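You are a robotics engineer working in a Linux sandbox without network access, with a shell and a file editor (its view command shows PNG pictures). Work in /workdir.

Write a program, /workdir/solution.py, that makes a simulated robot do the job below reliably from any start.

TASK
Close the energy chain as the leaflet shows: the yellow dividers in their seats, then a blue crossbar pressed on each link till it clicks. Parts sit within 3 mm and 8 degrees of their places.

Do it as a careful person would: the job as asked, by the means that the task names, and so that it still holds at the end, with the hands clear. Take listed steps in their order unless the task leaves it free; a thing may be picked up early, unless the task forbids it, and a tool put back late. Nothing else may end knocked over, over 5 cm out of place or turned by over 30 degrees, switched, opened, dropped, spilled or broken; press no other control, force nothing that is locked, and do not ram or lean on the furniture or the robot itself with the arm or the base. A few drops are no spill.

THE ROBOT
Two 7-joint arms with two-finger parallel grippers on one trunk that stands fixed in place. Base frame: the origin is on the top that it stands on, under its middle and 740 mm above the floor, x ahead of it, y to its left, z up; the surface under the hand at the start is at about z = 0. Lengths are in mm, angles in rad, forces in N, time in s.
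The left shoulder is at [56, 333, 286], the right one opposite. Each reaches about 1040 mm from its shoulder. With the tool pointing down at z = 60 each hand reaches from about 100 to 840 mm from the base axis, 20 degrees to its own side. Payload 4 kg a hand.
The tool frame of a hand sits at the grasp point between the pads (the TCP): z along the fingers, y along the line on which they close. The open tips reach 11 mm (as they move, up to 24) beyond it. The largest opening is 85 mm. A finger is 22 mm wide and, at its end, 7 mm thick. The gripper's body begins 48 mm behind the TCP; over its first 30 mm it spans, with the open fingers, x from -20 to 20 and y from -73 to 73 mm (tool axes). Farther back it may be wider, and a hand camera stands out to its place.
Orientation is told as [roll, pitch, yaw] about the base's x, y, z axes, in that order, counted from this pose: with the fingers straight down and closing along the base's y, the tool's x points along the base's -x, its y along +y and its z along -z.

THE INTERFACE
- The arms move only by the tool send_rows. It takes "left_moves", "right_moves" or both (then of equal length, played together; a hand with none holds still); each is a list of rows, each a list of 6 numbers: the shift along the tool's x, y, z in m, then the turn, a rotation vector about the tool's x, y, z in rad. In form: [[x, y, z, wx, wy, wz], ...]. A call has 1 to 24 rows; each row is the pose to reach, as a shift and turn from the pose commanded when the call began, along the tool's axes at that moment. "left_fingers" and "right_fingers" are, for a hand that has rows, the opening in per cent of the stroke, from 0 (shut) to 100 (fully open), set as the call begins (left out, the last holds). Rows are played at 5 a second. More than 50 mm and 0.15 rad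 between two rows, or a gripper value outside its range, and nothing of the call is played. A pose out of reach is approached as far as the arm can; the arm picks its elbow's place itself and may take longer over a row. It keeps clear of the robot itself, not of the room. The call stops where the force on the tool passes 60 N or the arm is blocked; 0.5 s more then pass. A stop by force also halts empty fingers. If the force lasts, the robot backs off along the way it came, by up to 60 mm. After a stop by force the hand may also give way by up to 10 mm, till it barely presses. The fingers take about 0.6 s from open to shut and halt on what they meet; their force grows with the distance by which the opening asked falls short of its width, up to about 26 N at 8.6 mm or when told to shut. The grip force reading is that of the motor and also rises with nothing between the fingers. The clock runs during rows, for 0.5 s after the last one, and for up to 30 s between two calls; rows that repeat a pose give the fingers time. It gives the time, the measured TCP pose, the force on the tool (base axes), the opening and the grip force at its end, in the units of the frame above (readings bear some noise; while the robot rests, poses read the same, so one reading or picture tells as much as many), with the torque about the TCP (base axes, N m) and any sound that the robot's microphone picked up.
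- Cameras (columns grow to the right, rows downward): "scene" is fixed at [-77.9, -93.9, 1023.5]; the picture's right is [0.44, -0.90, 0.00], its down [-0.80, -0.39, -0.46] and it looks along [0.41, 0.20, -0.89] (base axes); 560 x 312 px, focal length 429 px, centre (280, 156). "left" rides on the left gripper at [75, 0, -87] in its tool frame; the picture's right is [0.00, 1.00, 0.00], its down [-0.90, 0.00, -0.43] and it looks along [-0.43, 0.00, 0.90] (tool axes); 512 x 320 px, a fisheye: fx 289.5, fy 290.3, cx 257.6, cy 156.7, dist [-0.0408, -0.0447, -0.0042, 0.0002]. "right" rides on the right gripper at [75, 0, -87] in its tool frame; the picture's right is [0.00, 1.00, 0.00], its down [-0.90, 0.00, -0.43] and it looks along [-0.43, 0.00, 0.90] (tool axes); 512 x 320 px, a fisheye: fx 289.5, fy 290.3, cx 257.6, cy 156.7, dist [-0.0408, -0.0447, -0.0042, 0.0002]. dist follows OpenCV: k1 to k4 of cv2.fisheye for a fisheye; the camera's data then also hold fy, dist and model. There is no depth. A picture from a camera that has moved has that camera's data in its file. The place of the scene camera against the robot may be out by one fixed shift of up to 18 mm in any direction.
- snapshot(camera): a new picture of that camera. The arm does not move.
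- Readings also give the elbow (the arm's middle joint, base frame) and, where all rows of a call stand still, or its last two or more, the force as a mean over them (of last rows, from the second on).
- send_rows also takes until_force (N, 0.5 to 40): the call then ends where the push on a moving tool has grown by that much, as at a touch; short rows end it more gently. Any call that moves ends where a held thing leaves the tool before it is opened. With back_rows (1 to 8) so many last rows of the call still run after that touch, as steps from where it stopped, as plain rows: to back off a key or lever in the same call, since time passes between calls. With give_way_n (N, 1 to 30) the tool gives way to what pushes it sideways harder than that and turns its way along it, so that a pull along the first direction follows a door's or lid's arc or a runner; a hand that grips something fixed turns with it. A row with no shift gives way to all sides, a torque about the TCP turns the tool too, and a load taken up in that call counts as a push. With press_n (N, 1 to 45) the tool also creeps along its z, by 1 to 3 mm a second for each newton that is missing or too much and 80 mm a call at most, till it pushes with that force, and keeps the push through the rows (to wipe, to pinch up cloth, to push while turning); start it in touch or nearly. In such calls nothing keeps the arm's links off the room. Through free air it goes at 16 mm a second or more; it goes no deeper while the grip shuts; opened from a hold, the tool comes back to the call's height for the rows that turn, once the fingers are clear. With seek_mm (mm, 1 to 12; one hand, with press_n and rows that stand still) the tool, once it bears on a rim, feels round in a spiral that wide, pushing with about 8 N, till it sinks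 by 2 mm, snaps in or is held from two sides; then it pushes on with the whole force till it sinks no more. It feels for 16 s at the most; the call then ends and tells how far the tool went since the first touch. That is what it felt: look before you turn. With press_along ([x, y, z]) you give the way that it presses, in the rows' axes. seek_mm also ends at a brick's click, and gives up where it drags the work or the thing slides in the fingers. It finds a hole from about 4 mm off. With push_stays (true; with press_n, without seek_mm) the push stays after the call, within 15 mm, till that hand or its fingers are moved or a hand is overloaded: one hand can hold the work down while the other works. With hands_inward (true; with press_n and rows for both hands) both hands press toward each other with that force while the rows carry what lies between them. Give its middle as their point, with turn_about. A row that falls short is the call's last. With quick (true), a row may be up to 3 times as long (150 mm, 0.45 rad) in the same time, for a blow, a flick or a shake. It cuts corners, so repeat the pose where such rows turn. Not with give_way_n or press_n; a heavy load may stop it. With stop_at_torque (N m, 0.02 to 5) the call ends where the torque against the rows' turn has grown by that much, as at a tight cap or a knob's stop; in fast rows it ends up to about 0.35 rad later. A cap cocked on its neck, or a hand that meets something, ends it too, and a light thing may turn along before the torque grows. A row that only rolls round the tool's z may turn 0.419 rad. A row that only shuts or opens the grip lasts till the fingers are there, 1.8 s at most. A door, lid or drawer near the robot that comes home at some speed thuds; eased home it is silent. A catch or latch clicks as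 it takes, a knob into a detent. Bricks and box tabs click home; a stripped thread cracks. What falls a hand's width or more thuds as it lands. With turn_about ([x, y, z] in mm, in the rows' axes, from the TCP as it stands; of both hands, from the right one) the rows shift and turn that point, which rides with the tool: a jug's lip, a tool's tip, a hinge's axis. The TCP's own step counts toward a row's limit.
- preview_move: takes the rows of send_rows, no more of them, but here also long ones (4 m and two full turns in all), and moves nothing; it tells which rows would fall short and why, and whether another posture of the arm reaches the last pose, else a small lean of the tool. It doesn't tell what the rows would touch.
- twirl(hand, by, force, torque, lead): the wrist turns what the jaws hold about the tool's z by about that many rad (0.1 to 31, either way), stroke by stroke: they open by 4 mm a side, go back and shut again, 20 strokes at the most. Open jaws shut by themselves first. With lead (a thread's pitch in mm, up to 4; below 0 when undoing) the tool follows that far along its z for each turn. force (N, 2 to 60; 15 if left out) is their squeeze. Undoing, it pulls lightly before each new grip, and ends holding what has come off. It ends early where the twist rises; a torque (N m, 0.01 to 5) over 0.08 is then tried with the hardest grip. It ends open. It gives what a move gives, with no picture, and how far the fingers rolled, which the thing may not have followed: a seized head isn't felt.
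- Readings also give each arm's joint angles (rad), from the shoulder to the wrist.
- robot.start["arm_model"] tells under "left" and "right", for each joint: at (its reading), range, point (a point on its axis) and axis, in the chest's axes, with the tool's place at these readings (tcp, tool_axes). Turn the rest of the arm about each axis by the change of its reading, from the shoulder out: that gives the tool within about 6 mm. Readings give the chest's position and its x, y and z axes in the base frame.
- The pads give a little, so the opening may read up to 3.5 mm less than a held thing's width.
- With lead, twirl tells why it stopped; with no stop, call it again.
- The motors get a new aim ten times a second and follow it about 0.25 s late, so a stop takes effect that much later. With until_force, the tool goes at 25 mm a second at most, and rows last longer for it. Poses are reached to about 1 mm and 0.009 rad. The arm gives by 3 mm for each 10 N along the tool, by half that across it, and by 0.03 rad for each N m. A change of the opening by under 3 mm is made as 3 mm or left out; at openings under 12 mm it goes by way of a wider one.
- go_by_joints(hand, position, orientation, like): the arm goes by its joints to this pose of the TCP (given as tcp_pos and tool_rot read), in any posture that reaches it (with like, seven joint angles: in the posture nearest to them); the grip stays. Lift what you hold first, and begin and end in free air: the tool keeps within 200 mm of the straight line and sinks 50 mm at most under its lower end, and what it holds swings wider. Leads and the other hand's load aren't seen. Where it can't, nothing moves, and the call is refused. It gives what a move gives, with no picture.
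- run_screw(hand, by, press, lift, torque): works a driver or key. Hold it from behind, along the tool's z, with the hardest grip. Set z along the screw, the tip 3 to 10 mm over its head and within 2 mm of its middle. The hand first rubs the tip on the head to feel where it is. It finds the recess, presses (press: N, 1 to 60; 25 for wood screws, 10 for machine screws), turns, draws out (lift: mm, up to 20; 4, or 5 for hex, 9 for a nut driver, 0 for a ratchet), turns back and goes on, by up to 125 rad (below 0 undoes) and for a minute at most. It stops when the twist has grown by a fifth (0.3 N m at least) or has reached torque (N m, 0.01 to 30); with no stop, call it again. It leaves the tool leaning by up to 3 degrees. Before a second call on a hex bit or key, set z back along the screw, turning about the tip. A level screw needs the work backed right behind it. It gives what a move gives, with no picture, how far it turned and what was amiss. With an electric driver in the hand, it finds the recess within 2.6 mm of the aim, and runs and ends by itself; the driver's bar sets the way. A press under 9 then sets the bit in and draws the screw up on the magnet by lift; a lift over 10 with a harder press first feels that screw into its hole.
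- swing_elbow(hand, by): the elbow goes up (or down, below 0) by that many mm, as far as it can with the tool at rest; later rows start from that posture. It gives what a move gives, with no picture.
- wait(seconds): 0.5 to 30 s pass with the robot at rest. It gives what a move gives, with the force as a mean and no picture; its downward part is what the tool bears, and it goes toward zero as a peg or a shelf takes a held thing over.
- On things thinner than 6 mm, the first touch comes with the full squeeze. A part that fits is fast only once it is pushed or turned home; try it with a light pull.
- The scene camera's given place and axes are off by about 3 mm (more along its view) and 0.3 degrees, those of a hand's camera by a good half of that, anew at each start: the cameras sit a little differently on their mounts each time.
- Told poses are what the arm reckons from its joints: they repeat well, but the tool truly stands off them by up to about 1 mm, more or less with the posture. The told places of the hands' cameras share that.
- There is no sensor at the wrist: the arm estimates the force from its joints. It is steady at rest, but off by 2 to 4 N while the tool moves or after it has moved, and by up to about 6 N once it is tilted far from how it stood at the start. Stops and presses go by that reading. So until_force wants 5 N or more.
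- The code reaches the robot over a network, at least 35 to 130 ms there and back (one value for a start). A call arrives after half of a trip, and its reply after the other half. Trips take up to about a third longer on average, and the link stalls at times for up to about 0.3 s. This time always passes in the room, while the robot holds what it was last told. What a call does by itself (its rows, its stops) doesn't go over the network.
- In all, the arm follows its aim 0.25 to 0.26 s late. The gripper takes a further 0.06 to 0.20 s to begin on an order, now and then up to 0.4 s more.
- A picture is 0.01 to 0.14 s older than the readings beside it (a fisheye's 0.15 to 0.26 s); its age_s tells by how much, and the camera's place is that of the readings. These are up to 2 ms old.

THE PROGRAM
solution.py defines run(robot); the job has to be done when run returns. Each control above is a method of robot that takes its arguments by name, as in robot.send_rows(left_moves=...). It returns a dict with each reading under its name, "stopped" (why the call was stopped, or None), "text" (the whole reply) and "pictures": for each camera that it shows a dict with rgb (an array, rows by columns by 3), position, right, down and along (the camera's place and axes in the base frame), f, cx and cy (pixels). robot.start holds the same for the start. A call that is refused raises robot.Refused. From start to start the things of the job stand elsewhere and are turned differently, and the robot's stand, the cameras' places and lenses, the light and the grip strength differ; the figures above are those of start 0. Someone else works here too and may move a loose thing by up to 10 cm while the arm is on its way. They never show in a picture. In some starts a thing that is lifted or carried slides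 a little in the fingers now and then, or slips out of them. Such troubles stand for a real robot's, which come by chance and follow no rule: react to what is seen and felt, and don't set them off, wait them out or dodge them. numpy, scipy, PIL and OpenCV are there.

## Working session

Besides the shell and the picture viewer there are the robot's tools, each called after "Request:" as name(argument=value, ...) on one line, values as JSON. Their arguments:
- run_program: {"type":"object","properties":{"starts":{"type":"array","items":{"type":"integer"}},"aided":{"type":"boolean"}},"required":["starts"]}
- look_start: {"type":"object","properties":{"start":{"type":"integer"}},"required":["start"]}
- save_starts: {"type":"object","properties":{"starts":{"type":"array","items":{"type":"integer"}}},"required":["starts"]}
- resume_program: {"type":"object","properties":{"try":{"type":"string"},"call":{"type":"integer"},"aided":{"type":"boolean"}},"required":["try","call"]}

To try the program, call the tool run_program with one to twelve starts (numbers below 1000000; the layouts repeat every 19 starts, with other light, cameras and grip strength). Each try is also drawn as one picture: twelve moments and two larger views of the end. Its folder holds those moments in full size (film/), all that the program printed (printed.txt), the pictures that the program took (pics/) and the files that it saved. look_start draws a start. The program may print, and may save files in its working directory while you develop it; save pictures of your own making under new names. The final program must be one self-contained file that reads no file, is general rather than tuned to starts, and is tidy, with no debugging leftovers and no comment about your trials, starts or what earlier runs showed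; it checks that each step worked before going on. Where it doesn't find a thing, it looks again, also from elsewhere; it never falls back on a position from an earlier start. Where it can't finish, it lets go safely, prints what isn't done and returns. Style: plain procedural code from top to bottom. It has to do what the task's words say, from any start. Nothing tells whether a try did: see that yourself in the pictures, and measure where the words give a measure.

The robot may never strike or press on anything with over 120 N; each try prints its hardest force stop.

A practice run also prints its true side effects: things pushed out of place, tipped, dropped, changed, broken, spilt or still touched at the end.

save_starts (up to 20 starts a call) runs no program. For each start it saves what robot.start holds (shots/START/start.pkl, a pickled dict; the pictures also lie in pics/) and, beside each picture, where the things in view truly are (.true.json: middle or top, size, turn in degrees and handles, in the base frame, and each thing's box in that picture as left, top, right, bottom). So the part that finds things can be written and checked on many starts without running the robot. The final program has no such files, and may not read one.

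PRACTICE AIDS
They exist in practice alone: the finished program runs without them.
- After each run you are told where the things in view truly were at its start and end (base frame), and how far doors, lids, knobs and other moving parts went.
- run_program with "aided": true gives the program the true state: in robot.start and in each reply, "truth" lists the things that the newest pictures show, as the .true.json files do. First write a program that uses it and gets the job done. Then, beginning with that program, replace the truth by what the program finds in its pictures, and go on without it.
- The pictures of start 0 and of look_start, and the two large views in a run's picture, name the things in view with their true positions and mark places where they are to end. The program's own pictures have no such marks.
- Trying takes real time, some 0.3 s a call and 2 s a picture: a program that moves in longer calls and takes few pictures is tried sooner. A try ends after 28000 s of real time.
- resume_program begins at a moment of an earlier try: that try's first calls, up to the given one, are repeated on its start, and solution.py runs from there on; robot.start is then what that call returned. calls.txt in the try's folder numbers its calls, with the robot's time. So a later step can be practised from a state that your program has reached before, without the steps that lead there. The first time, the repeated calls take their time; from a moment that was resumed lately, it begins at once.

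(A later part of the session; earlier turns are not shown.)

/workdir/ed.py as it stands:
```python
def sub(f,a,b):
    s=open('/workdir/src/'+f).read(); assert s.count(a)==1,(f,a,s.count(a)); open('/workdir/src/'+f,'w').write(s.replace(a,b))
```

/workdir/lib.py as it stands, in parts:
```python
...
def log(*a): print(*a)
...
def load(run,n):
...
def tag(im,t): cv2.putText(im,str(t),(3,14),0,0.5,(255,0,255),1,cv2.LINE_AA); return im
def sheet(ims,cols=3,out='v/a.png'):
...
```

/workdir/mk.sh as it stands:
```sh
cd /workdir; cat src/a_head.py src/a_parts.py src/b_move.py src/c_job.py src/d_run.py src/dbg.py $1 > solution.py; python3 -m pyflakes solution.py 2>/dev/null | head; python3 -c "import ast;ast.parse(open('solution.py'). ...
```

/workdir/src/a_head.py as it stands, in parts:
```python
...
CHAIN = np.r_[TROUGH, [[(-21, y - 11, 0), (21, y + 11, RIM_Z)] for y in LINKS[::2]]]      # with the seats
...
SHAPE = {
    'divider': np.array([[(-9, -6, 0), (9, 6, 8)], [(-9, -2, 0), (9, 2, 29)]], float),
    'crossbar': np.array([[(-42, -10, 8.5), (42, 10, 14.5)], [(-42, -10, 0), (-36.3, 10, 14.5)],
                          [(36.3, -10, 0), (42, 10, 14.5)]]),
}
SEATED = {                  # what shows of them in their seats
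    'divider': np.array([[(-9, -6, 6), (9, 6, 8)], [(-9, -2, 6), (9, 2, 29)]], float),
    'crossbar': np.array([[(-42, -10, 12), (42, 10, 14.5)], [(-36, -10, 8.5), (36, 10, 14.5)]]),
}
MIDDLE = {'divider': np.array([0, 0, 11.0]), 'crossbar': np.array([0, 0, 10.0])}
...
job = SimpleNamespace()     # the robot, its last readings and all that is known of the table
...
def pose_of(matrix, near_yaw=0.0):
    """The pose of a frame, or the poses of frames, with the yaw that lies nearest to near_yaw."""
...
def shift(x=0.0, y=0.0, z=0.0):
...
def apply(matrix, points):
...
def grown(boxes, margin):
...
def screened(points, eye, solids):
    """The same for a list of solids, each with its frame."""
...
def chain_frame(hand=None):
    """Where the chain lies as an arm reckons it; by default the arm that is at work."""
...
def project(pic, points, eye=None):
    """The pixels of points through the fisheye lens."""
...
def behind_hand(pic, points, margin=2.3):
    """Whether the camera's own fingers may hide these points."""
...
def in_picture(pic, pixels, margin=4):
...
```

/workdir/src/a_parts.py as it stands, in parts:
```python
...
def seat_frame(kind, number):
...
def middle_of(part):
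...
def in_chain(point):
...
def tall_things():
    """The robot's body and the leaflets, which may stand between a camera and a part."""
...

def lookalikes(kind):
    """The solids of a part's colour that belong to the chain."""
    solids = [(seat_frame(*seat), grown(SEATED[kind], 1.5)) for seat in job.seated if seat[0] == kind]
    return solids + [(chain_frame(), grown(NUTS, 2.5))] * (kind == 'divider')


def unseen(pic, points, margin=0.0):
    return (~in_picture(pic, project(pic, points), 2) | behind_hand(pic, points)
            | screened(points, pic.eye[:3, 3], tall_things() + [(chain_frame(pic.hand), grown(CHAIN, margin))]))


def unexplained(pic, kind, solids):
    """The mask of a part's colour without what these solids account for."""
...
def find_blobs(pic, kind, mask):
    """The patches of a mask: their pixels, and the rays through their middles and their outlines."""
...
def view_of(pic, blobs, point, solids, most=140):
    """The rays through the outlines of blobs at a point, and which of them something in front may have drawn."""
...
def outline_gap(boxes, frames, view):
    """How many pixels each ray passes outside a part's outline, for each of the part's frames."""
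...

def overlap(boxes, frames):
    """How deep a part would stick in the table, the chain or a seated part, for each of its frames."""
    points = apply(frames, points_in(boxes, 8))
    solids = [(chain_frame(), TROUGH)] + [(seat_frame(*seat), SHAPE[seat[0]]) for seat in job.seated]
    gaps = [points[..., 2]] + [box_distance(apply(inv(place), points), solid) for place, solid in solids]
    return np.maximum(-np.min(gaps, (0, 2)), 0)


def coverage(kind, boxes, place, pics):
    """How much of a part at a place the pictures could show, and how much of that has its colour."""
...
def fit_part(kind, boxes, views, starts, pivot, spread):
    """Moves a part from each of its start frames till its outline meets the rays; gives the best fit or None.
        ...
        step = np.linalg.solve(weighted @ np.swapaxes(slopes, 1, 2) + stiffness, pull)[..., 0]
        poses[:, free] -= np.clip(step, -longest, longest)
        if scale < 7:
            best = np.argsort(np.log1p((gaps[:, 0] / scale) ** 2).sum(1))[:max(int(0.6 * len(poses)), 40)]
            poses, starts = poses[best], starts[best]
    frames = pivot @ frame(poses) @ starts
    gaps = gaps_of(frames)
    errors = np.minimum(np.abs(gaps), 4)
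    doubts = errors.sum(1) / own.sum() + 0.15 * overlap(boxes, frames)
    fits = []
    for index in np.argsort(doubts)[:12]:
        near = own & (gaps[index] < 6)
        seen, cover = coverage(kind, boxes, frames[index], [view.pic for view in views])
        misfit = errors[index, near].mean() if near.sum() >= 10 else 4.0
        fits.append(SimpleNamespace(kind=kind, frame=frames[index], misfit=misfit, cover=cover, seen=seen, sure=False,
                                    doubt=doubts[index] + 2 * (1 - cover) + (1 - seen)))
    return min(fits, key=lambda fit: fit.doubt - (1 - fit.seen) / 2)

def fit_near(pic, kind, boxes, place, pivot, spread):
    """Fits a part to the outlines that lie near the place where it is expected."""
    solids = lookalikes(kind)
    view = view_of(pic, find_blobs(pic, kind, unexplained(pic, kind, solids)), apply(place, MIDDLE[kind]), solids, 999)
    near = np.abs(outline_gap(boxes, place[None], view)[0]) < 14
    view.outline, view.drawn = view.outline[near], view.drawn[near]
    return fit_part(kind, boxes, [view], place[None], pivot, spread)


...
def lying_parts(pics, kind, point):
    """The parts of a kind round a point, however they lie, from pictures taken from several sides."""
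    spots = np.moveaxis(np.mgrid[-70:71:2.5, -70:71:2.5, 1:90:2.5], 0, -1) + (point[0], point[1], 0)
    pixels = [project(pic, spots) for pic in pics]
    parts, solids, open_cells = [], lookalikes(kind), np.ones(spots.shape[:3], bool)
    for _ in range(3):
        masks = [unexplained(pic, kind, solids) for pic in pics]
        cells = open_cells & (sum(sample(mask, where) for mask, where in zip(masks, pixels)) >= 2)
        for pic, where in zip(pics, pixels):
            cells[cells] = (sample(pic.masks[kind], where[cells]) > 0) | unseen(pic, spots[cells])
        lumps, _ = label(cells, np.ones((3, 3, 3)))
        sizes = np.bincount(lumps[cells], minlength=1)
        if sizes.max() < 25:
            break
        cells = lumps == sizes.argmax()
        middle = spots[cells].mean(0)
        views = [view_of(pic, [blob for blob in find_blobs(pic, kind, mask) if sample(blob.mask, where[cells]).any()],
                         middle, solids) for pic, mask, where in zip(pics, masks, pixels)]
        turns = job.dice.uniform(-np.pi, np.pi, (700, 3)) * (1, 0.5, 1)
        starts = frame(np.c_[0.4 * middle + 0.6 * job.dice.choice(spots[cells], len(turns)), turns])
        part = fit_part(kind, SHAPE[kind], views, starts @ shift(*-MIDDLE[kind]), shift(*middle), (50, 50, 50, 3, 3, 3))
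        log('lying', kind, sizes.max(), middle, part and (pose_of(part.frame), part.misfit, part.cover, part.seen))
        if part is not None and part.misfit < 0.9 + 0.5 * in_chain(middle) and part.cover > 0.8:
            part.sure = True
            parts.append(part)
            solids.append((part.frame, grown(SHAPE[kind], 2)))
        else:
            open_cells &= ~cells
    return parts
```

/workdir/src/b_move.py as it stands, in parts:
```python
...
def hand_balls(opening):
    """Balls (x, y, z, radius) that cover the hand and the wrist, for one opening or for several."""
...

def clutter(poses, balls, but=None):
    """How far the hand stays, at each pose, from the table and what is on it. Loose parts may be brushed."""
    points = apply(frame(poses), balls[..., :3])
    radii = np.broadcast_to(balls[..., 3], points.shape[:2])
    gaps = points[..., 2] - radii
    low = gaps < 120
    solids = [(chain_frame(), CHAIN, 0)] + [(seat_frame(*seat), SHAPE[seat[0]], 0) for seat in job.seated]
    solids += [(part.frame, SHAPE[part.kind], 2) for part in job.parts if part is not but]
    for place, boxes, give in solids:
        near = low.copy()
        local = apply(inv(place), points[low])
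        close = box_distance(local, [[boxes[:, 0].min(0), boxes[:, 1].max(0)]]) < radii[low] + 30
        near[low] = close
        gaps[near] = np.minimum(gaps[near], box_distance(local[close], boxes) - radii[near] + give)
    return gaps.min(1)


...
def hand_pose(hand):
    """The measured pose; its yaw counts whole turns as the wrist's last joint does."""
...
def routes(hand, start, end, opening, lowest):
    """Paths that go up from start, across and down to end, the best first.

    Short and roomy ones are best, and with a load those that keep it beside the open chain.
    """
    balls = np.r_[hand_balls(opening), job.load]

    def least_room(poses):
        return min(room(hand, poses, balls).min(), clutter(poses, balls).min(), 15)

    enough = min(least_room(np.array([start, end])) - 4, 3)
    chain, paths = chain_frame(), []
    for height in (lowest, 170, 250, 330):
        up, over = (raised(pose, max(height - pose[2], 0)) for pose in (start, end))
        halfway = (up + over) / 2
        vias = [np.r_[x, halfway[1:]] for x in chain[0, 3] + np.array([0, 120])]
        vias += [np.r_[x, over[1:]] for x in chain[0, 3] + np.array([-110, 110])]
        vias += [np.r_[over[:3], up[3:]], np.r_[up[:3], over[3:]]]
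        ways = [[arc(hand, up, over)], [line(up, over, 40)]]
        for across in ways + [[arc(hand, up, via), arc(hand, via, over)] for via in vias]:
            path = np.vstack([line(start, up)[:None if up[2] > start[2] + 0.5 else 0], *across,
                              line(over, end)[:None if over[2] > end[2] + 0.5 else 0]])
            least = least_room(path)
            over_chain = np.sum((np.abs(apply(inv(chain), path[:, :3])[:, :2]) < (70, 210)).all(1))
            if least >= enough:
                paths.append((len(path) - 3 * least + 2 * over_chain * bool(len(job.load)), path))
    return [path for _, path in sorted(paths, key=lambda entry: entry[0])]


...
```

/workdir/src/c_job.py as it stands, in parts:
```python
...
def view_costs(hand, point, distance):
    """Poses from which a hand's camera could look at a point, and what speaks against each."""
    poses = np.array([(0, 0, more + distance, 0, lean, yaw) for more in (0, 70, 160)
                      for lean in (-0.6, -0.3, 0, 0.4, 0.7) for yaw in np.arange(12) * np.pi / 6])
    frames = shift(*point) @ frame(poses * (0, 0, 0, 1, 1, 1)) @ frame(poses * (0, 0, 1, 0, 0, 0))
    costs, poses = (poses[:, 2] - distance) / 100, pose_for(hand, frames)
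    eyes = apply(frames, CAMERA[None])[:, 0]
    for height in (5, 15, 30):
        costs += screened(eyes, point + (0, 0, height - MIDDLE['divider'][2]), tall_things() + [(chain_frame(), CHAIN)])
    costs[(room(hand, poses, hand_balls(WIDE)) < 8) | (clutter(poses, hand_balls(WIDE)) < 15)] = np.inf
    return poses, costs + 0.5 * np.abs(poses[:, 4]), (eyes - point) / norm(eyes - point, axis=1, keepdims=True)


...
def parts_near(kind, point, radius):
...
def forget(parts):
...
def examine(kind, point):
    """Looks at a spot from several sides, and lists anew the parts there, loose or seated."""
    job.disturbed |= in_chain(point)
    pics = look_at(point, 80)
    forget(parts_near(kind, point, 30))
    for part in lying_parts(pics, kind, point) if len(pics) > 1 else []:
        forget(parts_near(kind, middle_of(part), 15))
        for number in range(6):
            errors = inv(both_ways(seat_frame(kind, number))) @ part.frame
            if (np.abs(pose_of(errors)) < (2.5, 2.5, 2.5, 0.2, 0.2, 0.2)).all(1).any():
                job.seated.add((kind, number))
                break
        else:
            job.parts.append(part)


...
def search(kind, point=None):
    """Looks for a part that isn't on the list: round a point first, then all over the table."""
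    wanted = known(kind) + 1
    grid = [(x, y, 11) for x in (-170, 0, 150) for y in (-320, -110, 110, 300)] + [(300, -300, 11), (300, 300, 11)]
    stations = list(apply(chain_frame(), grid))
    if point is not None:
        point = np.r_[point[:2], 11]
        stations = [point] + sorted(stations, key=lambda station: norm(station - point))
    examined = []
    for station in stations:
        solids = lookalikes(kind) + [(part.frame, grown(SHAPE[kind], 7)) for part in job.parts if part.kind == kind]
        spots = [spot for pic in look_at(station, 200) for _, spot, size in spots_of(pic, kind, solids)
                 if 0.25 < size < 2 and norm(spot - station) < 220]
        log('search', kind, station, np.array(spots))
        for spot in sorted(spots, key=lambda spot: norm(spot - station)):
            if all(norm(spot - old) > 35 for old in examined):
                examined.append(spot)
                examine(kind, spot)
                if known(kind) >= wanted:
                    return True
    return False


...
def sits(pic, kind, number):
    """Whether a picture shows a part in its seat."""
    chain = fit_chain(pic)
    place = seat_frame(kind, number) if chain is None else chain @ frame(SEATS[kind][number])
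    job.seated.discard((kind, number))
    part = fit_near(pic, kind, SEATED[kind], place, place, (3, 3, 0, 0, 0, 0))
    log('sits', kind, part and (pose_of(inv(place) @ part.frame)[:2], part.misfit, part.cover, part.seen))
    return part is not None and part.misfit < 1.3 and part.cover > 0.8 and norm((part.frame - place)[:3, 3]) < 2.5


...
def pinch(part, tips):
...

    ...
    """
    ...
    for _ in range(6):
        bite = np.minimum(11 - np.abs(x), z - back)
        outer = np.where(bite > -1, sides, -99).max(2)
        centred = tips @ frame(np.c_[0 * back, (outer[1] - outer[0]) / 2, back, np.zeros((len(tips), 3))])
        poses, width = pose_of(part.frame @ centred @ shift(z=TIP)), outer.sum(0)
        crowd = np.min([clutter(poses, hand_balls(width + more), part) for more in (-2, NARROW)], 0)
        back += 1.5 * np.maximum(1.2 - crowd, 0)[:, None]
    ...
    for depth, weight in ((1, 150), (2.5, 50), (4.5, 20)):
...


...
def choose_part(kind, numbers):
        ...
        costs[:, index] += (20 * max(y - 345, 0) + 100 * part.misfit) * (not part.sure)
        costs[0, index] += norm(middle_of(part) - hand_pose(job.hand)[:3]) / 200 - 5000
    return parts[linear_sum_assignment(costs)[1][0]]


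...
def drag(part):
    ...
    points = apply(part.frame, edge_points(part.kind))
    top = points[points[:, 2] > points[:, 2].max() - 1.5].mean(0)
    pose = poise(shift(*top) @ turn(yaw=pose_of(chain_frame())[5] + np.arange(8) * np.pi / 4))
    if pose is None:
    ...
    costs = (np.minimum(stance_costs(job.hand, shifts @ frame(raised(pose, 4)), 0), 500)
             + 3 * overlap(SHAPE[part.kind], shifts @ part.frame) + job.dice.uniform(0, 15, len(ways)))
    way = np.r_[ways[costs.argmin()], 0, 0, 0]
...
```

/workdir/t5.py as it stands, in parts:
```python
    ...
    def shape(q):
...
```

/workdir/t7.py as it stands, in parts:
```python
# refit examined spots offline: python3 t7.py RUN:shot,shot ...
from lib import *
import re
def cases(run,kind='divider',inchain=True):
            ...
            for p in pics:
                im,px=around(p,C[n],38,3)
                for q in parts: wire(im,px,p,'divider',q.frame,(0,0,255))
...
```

View /workdir/v/a.png

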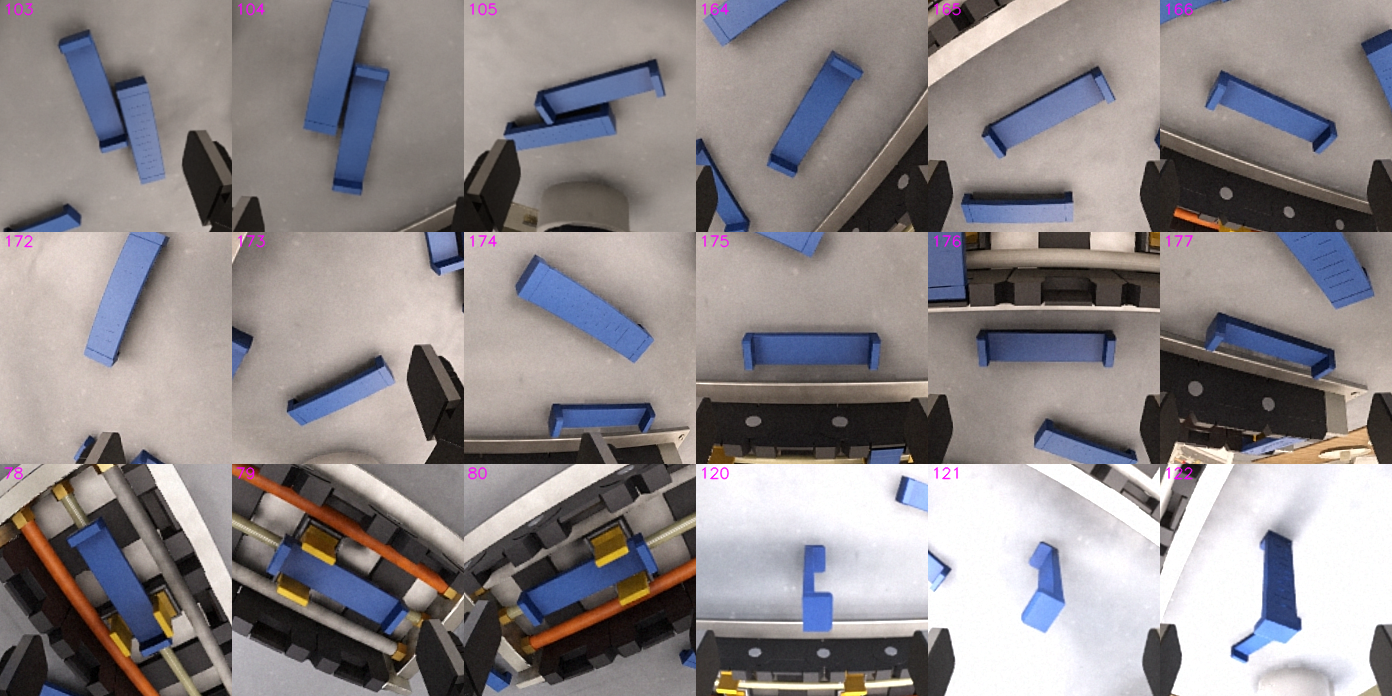

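```bash
cd /workdir && awk '/shot 170\]/,/shot 172\]/' runs/017_start17/log.txt | cut -c1-200 | head -16; python3 - <<'E'
import sys; sys.path.insert(0,'/workdir')
from ed import sub
sub('a_parts.py','''def lookalikes(kind):
    """The solids of a part's colour that belong to the chain."""
    solids = [(seat_frame(*seat), grown(SEATED[kind], 1.5)) for seat in job.seated if seat[0] == kind]
''','''def lookalikes(kind, parts=(), margin=2.0):
    """The solids of a part's colour: those that belong to the chain, and these loose parts."""
    solids = [(seat_frame(*seat), grown(SEATED[kind], 1.5)) for seat in job.seated if seat[0] == kind]
    solids += [(part.frame, grown(SHAPE[kind], margin)) for part in parts if part.kind == kind]
''')
sub('a_parts.py','''def fit_near(pic, kind, boxes, place, pivot, spread):
    """Fits a part to the outlines that lie near the place where it is expected."""
    solids = lookalikes(kind)
    view = view_of(pic, find_blobs(pic, kind, unexplained(pic, kind, solids)), apply(place, MIDDLE[kind]), solids, 999)
    near = np.abs(outline_gap(boxes, place[None], view)[0]) < 14
    view.outline, view.drawn = view.outline[near], view.drawn[near]
    return fit_part(kind, boxes, [view], place[None], pivot, spread)
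''','''def fit_near(pics, kind, boxes, place, pivot, spread, others=()):
    """Fits a part to the outlines that lie near the place where it is expected."""
    solids, middle = lookalikes(kind, others, 1.0), apply(place, MIDDLE[kind])
    views = [view_of(pic, find_blobs(pic, kind, unexplained(pic, kind, solids)), middle, solids, 999) for pic in pics]
    for view in views:
        near = np.abs(outline_gap(boxes, place[None], view)[0]) < 14
        view.outline, view.drawn = view.outline[near], view.drawn[near]
    return fit_part(kind, boxes, views, place[None], pivot, spread)
''')
sub('a_parts.py','''    parts, solids, open_cells = [], lookalikes(kind), np.ones(spots.shape[:3], bool)
    for _ in range(3):
''','''    parts, open_cells, anyhow = [], np.ones(spots.shape[:3], bool), (50, 50, 50, 3, 3, 3)
    for _ in range(3):
        solids = lookalikes(kind, parts)
''')
sub('a_parts.py','''shift(*middle), (50, 50, 50, 3, 3, 3))''','''shift(*middle), anyhow)''')
sub('a_parts.py','''        if part is not None and part.misfit < 0.9 + 0.5 * in_chain(middle) and part.cover > 0.8:
            part.sure = True
            parts.append(part)
            solids.append((part.frame, grown(SHAPE[kind], 2)))
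        else:
            open_cells &= ~cells
    return parts
''','''        if part is not None and part.misfit < 1.8 and part.cover > 0.8 and part.seen > 0.3:
            parts.append(part)
        else:
            open_cells &= ~cells
    for _ in range(2 * len(parts) if len(parts) > 1 else 0):
        part = parts.pop(0)
        parts.append(fit_near(pics, kind, SHAPE[kind], part.frame, shift(*middle_of(part)), anyhow, parts) or part)
        log('refit', pose_of(parts[-1].frame), parts[-1].misfit, parts[-1].cover, parts[-1].seen)
    return [part for part in parts if part.misfit < 1.1 + 0.3 * in_chain(middle_of(part)) and part.cover > 0.8]
''')
s=open('/workdir/src/c_job.py').read()
s=s.replace('fit_near(pic, kind','fit_near([pic], kind')
open('/workdir/src/c_job.py','w').write(s)
sub('c_job.py',"        solids = lookalikes(kind) + [(part.frame, grown(SHAPE[kind], 7)) for part in job.parts if part.kind == kind]\n","        solids = lookalikes(kind, job.parts, 7)\n")
sub('c_job.py','''    forget(parts_near(kind, point, 30))
    for part in lying_parts(pics, kind, point) if len(pics) > 1 else []:
        forget(parts_near(kind, middle_of(part), 15))
''','''    forget(parts_near(kind, point, 30))
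    if len(pics) < 2:
        return
    for part in job.parts:
        seen, cover = coverage(part.kind, SHAPE[part.kind], part.frame, pics)
        forget([part] * int(seen > 0.6 and cover < 0.3))
    for part in lying_parts(pics, kind, point):
        part.sure = True
        forget(parts_near(kind, middle_of(part), 12))
''')
sub('c_job.py',"find = fit_near([pic], kind, SHAPE[kind], part.frame, shift(*middle), (1, 1, 0, 0, 0, 0.02))","find = fit_near([pic], kind, SHAPE[kind], part.frame, shift(*middle), (1, 1, 0, 0, 0, 0.02), job.parts)")
sub('c_job.py',"        bite = np.minimum(11 - np.abs(x), z - back)\n","        bite = np.where(np.abs(y) < 60, np.minimum(11 - np.abs(x), z - back), -99)\n")
sub('c_job.py','''    top = points[points[:, 2] > points[:, 2].max() - 1.5].mean(0)
''','''    tops = points[points[:, 2] > points[:, 2].max() - 1.5]
    top = tops[norm(tops - job.dice.choice(tops), axis=1) < 25].mean(0)
''')
sub('c_job.py',"        costs[0, index] += norm(middle_of(part) - hand_pose(job.hand)[:3]) / 200 - 5000\n","        costs[0, index] += norm(middle_of(part) - hand_pose(job.hand)[:3]) / 200 - 300 * part.sure - 5000\n")
sub('c_job.py',"clutter(poses, hand_balls(width + more), part) for more","clutter(poses, hand_balls(width + more), [part]) for more")
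sub('b_move.py',"def clutter(poses, balls, but=None):","def clutter(poses, balls, but=()):")
sub('b_move.py',"for part in job.parts if part is not but]","for part in job.parts if id(part) not in map(id, but)]")
sub('b_move.py',"clutter(poses, balls).min(), 15)","clutter(poses, balls, job.parts).min(), 15)")
sub('b_move.py','''            if least >= enough:
                paths.append((len(path) - 3 * least + 2 * over_chain * bool(len(job.load)), path))
''','''            if least >= enough:
                tight = min(least, clutter(path, balls).min())
                paths.append((len(path) - 3 * tight + 99 * (tight < enough) + 2 * over_chain * bool(len(job.load)), path))
''')
E
sed -i "s/'divider'/KIND/g; s/^from lib import \*/from lib import *\nKIND=os.environ.get('K','divider')/" t7.py; sed -i "s/around(p,C\[n\],38,3)/around(p,C[n],*((38,3) if KIND=='divider' else (114,1)))/" t7.py; K=crossbar python3 t7.py 017_start17:105,166,174,177 017_start18:80,127 | cut -c1-180
```

```text
   [shot 170] right call 766 cpu 149.28
sits divider [([0.34, 0.15]), 0.43, 1.0, 0.5]
sits divider [([-0.55, -0.52]), 0.37, 1.0, 0.5]
sits divider [([0.39, 1.42]), 0.39, 1.0, 0.5]
sits divider [([0.14, 0.7 ]), 0.4, 1.0, 0.5]
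grip crossbar [193.77 155.56  13.39   3.13  -0.    -1.57] right [31.26 -0.01  0.59 -1.58] 0.0 (20., 35., 15.) 393.09
   #768 send r t=1211.2 n=20 {'fingers': 41} [183.4 111.6 109.8] [-0.01, 0.57, -1.48] F [-0.6 -0.8  0.3] w 35.1 0.0  ['stops so far: 1']
   #769 send r t=1212.6 n=4 {'fingers': 41} [194.3 113.5  76.1] [-0.01, 0.59, -1.57] F [ 0.5 -0.7  2.1] w 35.1 0.1  ['stops so far: 1']
   [shot 171] right call 770 cpu 155.15
close look crossbar True [[([-0.16,  0.37, -0.  ,  0.  ,  0.  ,  0.  ]), 0.27, 1.0, 1.0], [([0., 0., 0., 0., 0., 0.]), 0.71, 0.99, 1.0]]
   #771 send r t=1213.8 n=2  [194.4 114.4  56.2] [-0.01, 0.6, -1.58] F [ 1.4 -0.7  1.6] w 35.1 0.1  ['stops so far: 1']
   #772 send r t=1215.6 n=5 {'l_force': 8} [194.1 114.   31. ] [-0.0, 0.59, -1.57] F [ 1.5 -0.5  0.7] w 35.1 0.1  ['stops so far: 1']
   #773 send r t=1217.2 n=3 {'fingers': 0} [193.9 113.9  30.9] [-0.0, 0.59, -1.57] F [ 1.4 -0.5  0.5] w 0.0 19.6  ['stops so far: 1']
closed 0.0 [-0.22 -0.17  0.17]
MISSED [-0.22 -0.17  0.17] 0.0 -0.36
   #774 send r t=1218.9 n=3 {'fingers': 41} [193.9 113.9  30.9] [-0.0, 0.59, -1.57] F [ 1.5 -0.5  0.6] w 34.8 0.1  ['stops so far: 1']
017_start17 105 lying crossbar 5265 [135.01  72.94  13.39] (array([119.9 ,  77.64,  18.97,  -2.7 ,  -0.  ,   2.37]), 1.173512586586978, 0.9245585874799358, 0.9028985507246376)
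lying crossbar 2498 [156.52  68.35  14.88] (array([158.57,  65.15,  13.96,   3.06,  -0.01,   2.42]), 0.3801705046733361, 1.0, 1.0)
refit [116.23  74.15  22.55   3.11  -0.     2.37] 0.6718450687423089 0.9556650246305419 0.8826086956521739
refit [158.68  65.14  13.91   3.06  -0.     2.42] 0.37855722483858617 1.0 1.0
refit [116.25  74.11  22.54   3.11  -0.     2.37] 0.6702206126464736 0.9556650246305419 0.8826086956521739
refit [158.68  65.14  13.91   3.06  -0.     2.42] 0.37856127728888916 1.0 1.0
017_start17 166 lying crossbar 1597 [193.12 156.48   7.32] (array([193.65, 155.56,  13.37,   3.14,  -0.  ,  -1.57]), 0.7144796423625621, 0.9942028985507246, 1.0)
lying crossbar 1473 [134.61 205.3   13.85] (array([136.4 , 213.97,   0.09,  -0.  ,   0.  ,   1.11]), 0.35967535024425523, 0.9967320261437909, 0.8869565217391304)
lying crossbar 562 [132.01  91.39  19.19] (array([140.84,  87.46,  37.77,   2.33,  -0.05,  -0.74]), 1.4535602375382755, 0.7408256880733946, 0.6318840579710145)
refit [194.57 155.61  13.63   3.07  -0.    -1.57] 0.685716162438097 0.9942028985507246 1.0
refit [136.39 213.97   0.09  -0.     0.     1.11] 0.36015615093501735 0.9967320261437909 0.8869565217391304
refit [194.57 155.61  13.63   3.07  -0.    -1.57] 0.6857034569701167 0.9942028985507246 1.0
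refit [136.39 213.97   0.09  -0.     0.     1.11] 0.36016453576143714 0.9967320261437909 0.8869565217391304
017_start17 174 lying crossbar 2321 [137.03 215.02  11.58] (array([137.02, 213.84,   0.06,  -0.06,   0.  ,   1.11]), 0.5100135073018855, 0.9954819277108434, 0.9623188405797102)
017_start17 177 lying crossbar 1353 [221.45 248.04   6.59] (array([223.85, 246.82,  14.42,   3.05,   0.  ,  -1.57]), 0.9874681040197842, 0.9594202898550724, 1.0)
lying crossbar 283 [154.89 240.85  11.37] (array([136.31, 213.81,   0.47,   0.01,  -0.  ,  -2.04]), 0.4834403125043569, 0.9962476547842402, 0.7724637681159421)
refit [223.92 246.93  14.42   3.05   0.    -1.57] 0.9819313736894664 0.9594202898550724 1.0
refit [136.27 213.84   0.44   0.    -0.    -2.04] 0.47858775364875317 0.9962476547842402 0.7724637681159421
refit [223.92 246.93  14.42   3.05   0.    -1.57] 0.9819343692333936 0.9594202898550724 1.0
refit [136.27 213.84   0.44   0.    -0.    -2.04] 0.47858824551411444 0.9962476547842402 0.7724637681159421
017_start18 80 lying crossbar 3589 [311.05  44.9   19.5 ] (array([307.93,  49.29,  35.65,  -3.05,   0.02,  -1.59]), 1.0594711552645124, 0.9083469721767594, 0.8855072463768116)
017_start18 127 lying crossbar 2434 [424.58 261.7   11.65] (array([424.39, 260.82,  -0.4 ,   0.03,   0.  ,  -1.57]), 0.33250110906077646, 0.9971014492753624, 1.0)
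lying crossbar 310 [438.61 332.5    8.19] (array([422.98, 364.34,  13.63,   3.11,   0.  ,   2.  ]), 0.29177057163256415, 1.0, 0.9536231884057971)
refit [424.4  260.81  -0.39   0.03   0.    -1.57] 0.33613920815471326 0.9971014492753624 1.0
refit [422.88 364.21  13.67   3.09   0.     2.  ] 0.3046564236462927 1.0 0.9565217391304348
refit [424.4  260.81  -0.39   0.03   0.    -1.57] 0.3361359871334711 0.9971014492753624 1.0
refit [422.88 364.21  13.67   3.09   0.     2.  ] 0.304652554445971 1.0 0.9565217391304348
```

View /workdir/v/a.png

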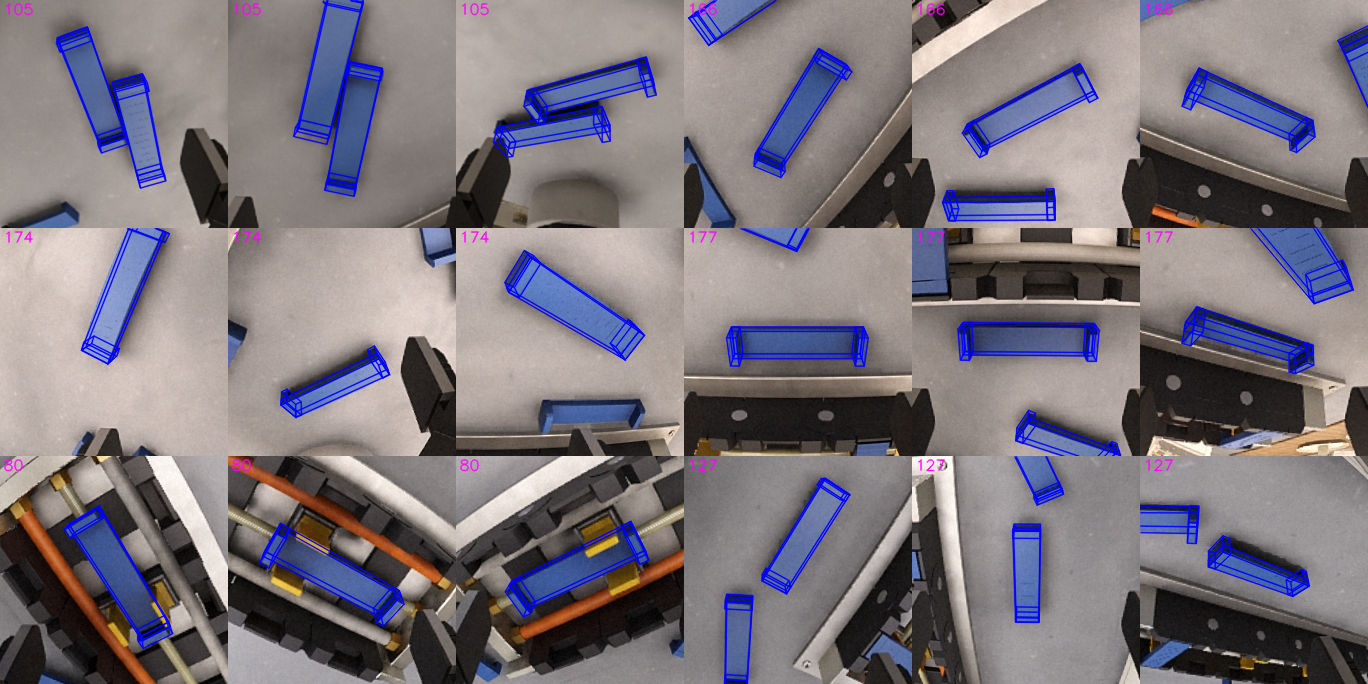

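```bash
cd /workdir && cat > t6.py <<'E'
from lib import *
from t7 import cases
ims=[]
for run,ns in (('017_start17',(105,177)),('017_start18',(80,122))):
    C=dict(cases(run,'crossbar'))
    for n in ns:
        for k in (n-1,n):
            p=load(run,k)
            u=np.clip(project(p,C[n]),80,(432,240)).astype(int)
            crop=lambda a:cv2.resize(a[u[1]-80:u[1]+80,u[0]-80:u[0]+80],None,fx=2,fy=2,interpolation=cv2.INTER_NEAREST)
            im=(255*(p.rgb/255.)**0.5).astype(np.uint8); ims.append(tag(crop(im),k))
            H=p.hsv; vis=np.zeros_like(p.rgb)
            ok=(H[...,0]>200)&(H[...,0]<255)
            for lo,c in ((0.12,(90,90,90)),(0.2,(255,0,0)),(0.3,(255,255,0)),(0.4,(0,255,0))): vis[ok&(H[...,1]>lo)]=c
            vis[p.masks['crossbar']>0]=(0,0,255)
            ims.append(crop(vis))
sheet(ims,4)
E
python3 t6.py
```

```text
(no output)
```

View /workdir/v/a.png

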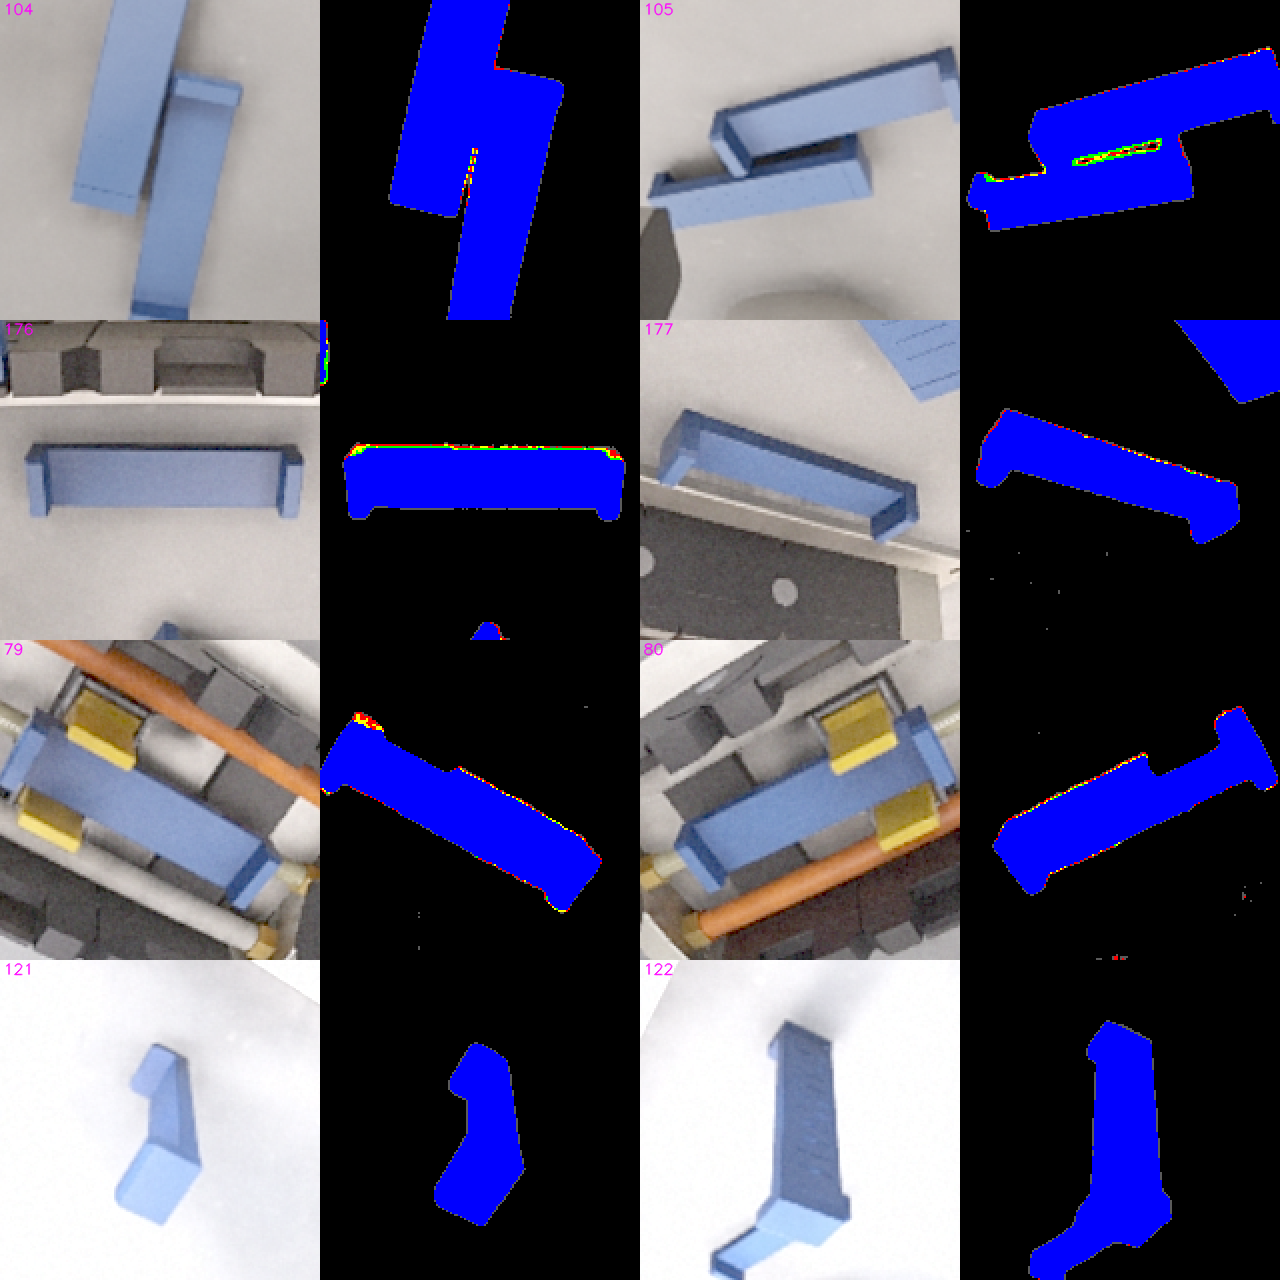

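```bash
cd /workdir && python3 - <<'E'
import sys; sys.path.insert(0,'/workdir')
from ed import sub
sub('a_parts.py','''    return (~in_picture(pic, project(pic, points), 2) | behind_hand(pic, points)
            | screened(points, pic.eye[:3, 3], tall_things() + [(chain_frame(pic.hand), grown(CHAIN, margin))]))
''','''    """Whether a picture can't show these points."""
    solids = [(chain_frame(pic.hand), CHAIN)] + [(seat_frame(*seat), SEATED[seat[0]]) for seat in job.seated]
    solids = tall_things() + [(place, grown(boxes, margin)) for place, boxes in solids]
    outside = ~in_picture(pic, project(pic, points), 2)
    return outside | behind_hand(pic, points) | screened(points, pic.eye[:3, 3], solids)
''')
sub('a_parts.py','''def overlap(boxes, frames):
    """How deep a part would stick in the table, the chain or a seated part, for each of its frames."""
''','''def clearance(boxes, frames):
    """How far a part would float above the table, the chain and the seated parts; below 0 it sticks in them."""
''')
sub('a_parts.py',"    return np.maximum(-np.min(gaps, (0, 2)), 0)\n","    return np.min(gaps, (0, 2)) - 0.7\n")
sub('a_parts.py',"0.15 * overlap(boxes, frames)","0.15 * np.maximum(np.abs(clearance(boxes, frames)) - 0.7, 0)")
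sub('c_job.py',"             + 3 * overlap(SHAPE[part.kind], shifts @ part.frame) + job.dice.uniform(0, 15, len(ways)))","             - 3 * np.minimum(clearance(SHAPE[part.kind], shifts @ part.frame), 0) + job.dice.uniform(0, 15, len(ways)))")
E
K=crossbar python3 t7.py 017_start17:105,46,62,89,157 017_start18:80 | cut -c1-180 | grep -v "^refit.*1.0 1.0$"; python3 t7.py 014_start0:29,36 014_start1:61,135,147 016_start15:112,150 | cut -c1-180;  K=crossbar python3 t7.py 017_start17:105,46,62,89,157 017_start18:80 >/dev/null
```

```text
017_start17 105 lying crossbar 5265 [135.01  72.94  13.39] (array([119.9 ,  77.64,  18.97,  -2.7 ,  -0.  ,   2.37]), 1.173512586586978, 0.9245585874799358, 0.9028985507246376)
lying crossbar 2498 [156.52  68.35  14.88] (array([158.57,  65.15,  13.96,   3.06,  -0.01,   2.42]), 0.3801705046733361, 1.0, 1.0)
refit [116.23  74.15  22.55   3.11  -0.     2.37] 0.6718450687423089 0.9556650246305419 0.8826086956521739
refit [116.25  74.11  22.54   3.11  -0.     2.37] 0.6702206126464736 0.9556650246305419 0.8826086956521739
017_start17 46 lying crossbar 3519 [327.11 168.2   29.72] (array([329.37, 164.59,  28.89,  -0.21,  -0.56,   0.33]), 0.7679069733229703, 0.9838235294117647, 0.9855072463768116)
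017_start17 62 lying crossbar 3956 [328.45  57.05  29.54] (array([327.28,  59.28,  31.04,   0.29,   0.61,  -2.69]), 0.5101053384551418, 0.990506329113924, 0.9159420289855073)
017_start17 89 lying crossbar 2277 [324.47  93.78  28.28] (array([315.77,  83.76,  45.8 ,   2.12,   0.53,   2.75]), 0.388877554145672, 0.9970674486803519, 0.9884057971014493)
017_start17 157 lying crossbar 3933 [299.09  18.95  19.12] (array([306.85,  20.05,  36.77,   2.79,  -0.2 ,  -2.11]), 0.4422849573535793, 0.9891304347826086, 0.9333333333333333)
017_start18 80 lying crossbar 3773 [310.93  46.18  19.65] (array([307.88,  49.29,  35.65,   3.05,  -0.02,   1.56]), 0.8820239949004155, 0.9668411867364747, 0.8304347826086956)
014_start0 29 lying divider 364 [324.68  54.7   17.33] (array([325.13,  54.66,   5.65,   0.01,  -0.  ,   1.61]), 0.5724866205060669, 0.961864406779661, 0.9365079365079365)
014_start0 36 lying divider 520 [296.33 158.39  19.49] (array([304.31, 158.65,  15.62,   0.  ,  -0.85,  -0.02]), 0.43711407195289004, 1.0, 0.9007936507936508)
014_start1 61 lying divider 436 [324.88  -5.6   15.87] (array([324.44,  -7.23,   4.91,  -0.04,  -0.01,  -1.09]), 0.7394611370128502, 0.9828326180257511, 0.9246031746031746)
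014_start1 135 lying divider 444 [319.63 207.29  16.57] (array([319.94, 207.64,   6.36,   0.05,  -0.02,  -1.22]), 0.7635892503173523, 0.9912663755458515, 0.9087301587301587)
014_start1 147 lying divider 97 [288.88 293.    36.28] (array([296.16, 294.82,  13.08,  -0.26,  -0.03,   1.56]), 0.18298950166732972, 1.0, 0.32142857142857145)
016_start15 112 lying divider 439 [275.27 -61.15  14.38] (array([274.99, -64.36,  32.79,  -2.72,  -0.01,   0.18]), 1.0609907026645544, 0.8813559322033898, 0.9365079365079365)
lying divider 33 [255.46 -58.75   9.94] (array([255.63, -83.59,  10.89,  -2.18,   1.3 ,  -0.62]), 0.2587476936052575, 0.9487179487179487, 0.15476190476190477)
016_start15 150 lying divider 474 [273.84 -57.92  15.92] (array([269.91, -49.36,  12.35,   1.47,  -0.04,   0.16]), 0.9416316423987333, 0.9805194805194806, 0.6111111111111112)
```

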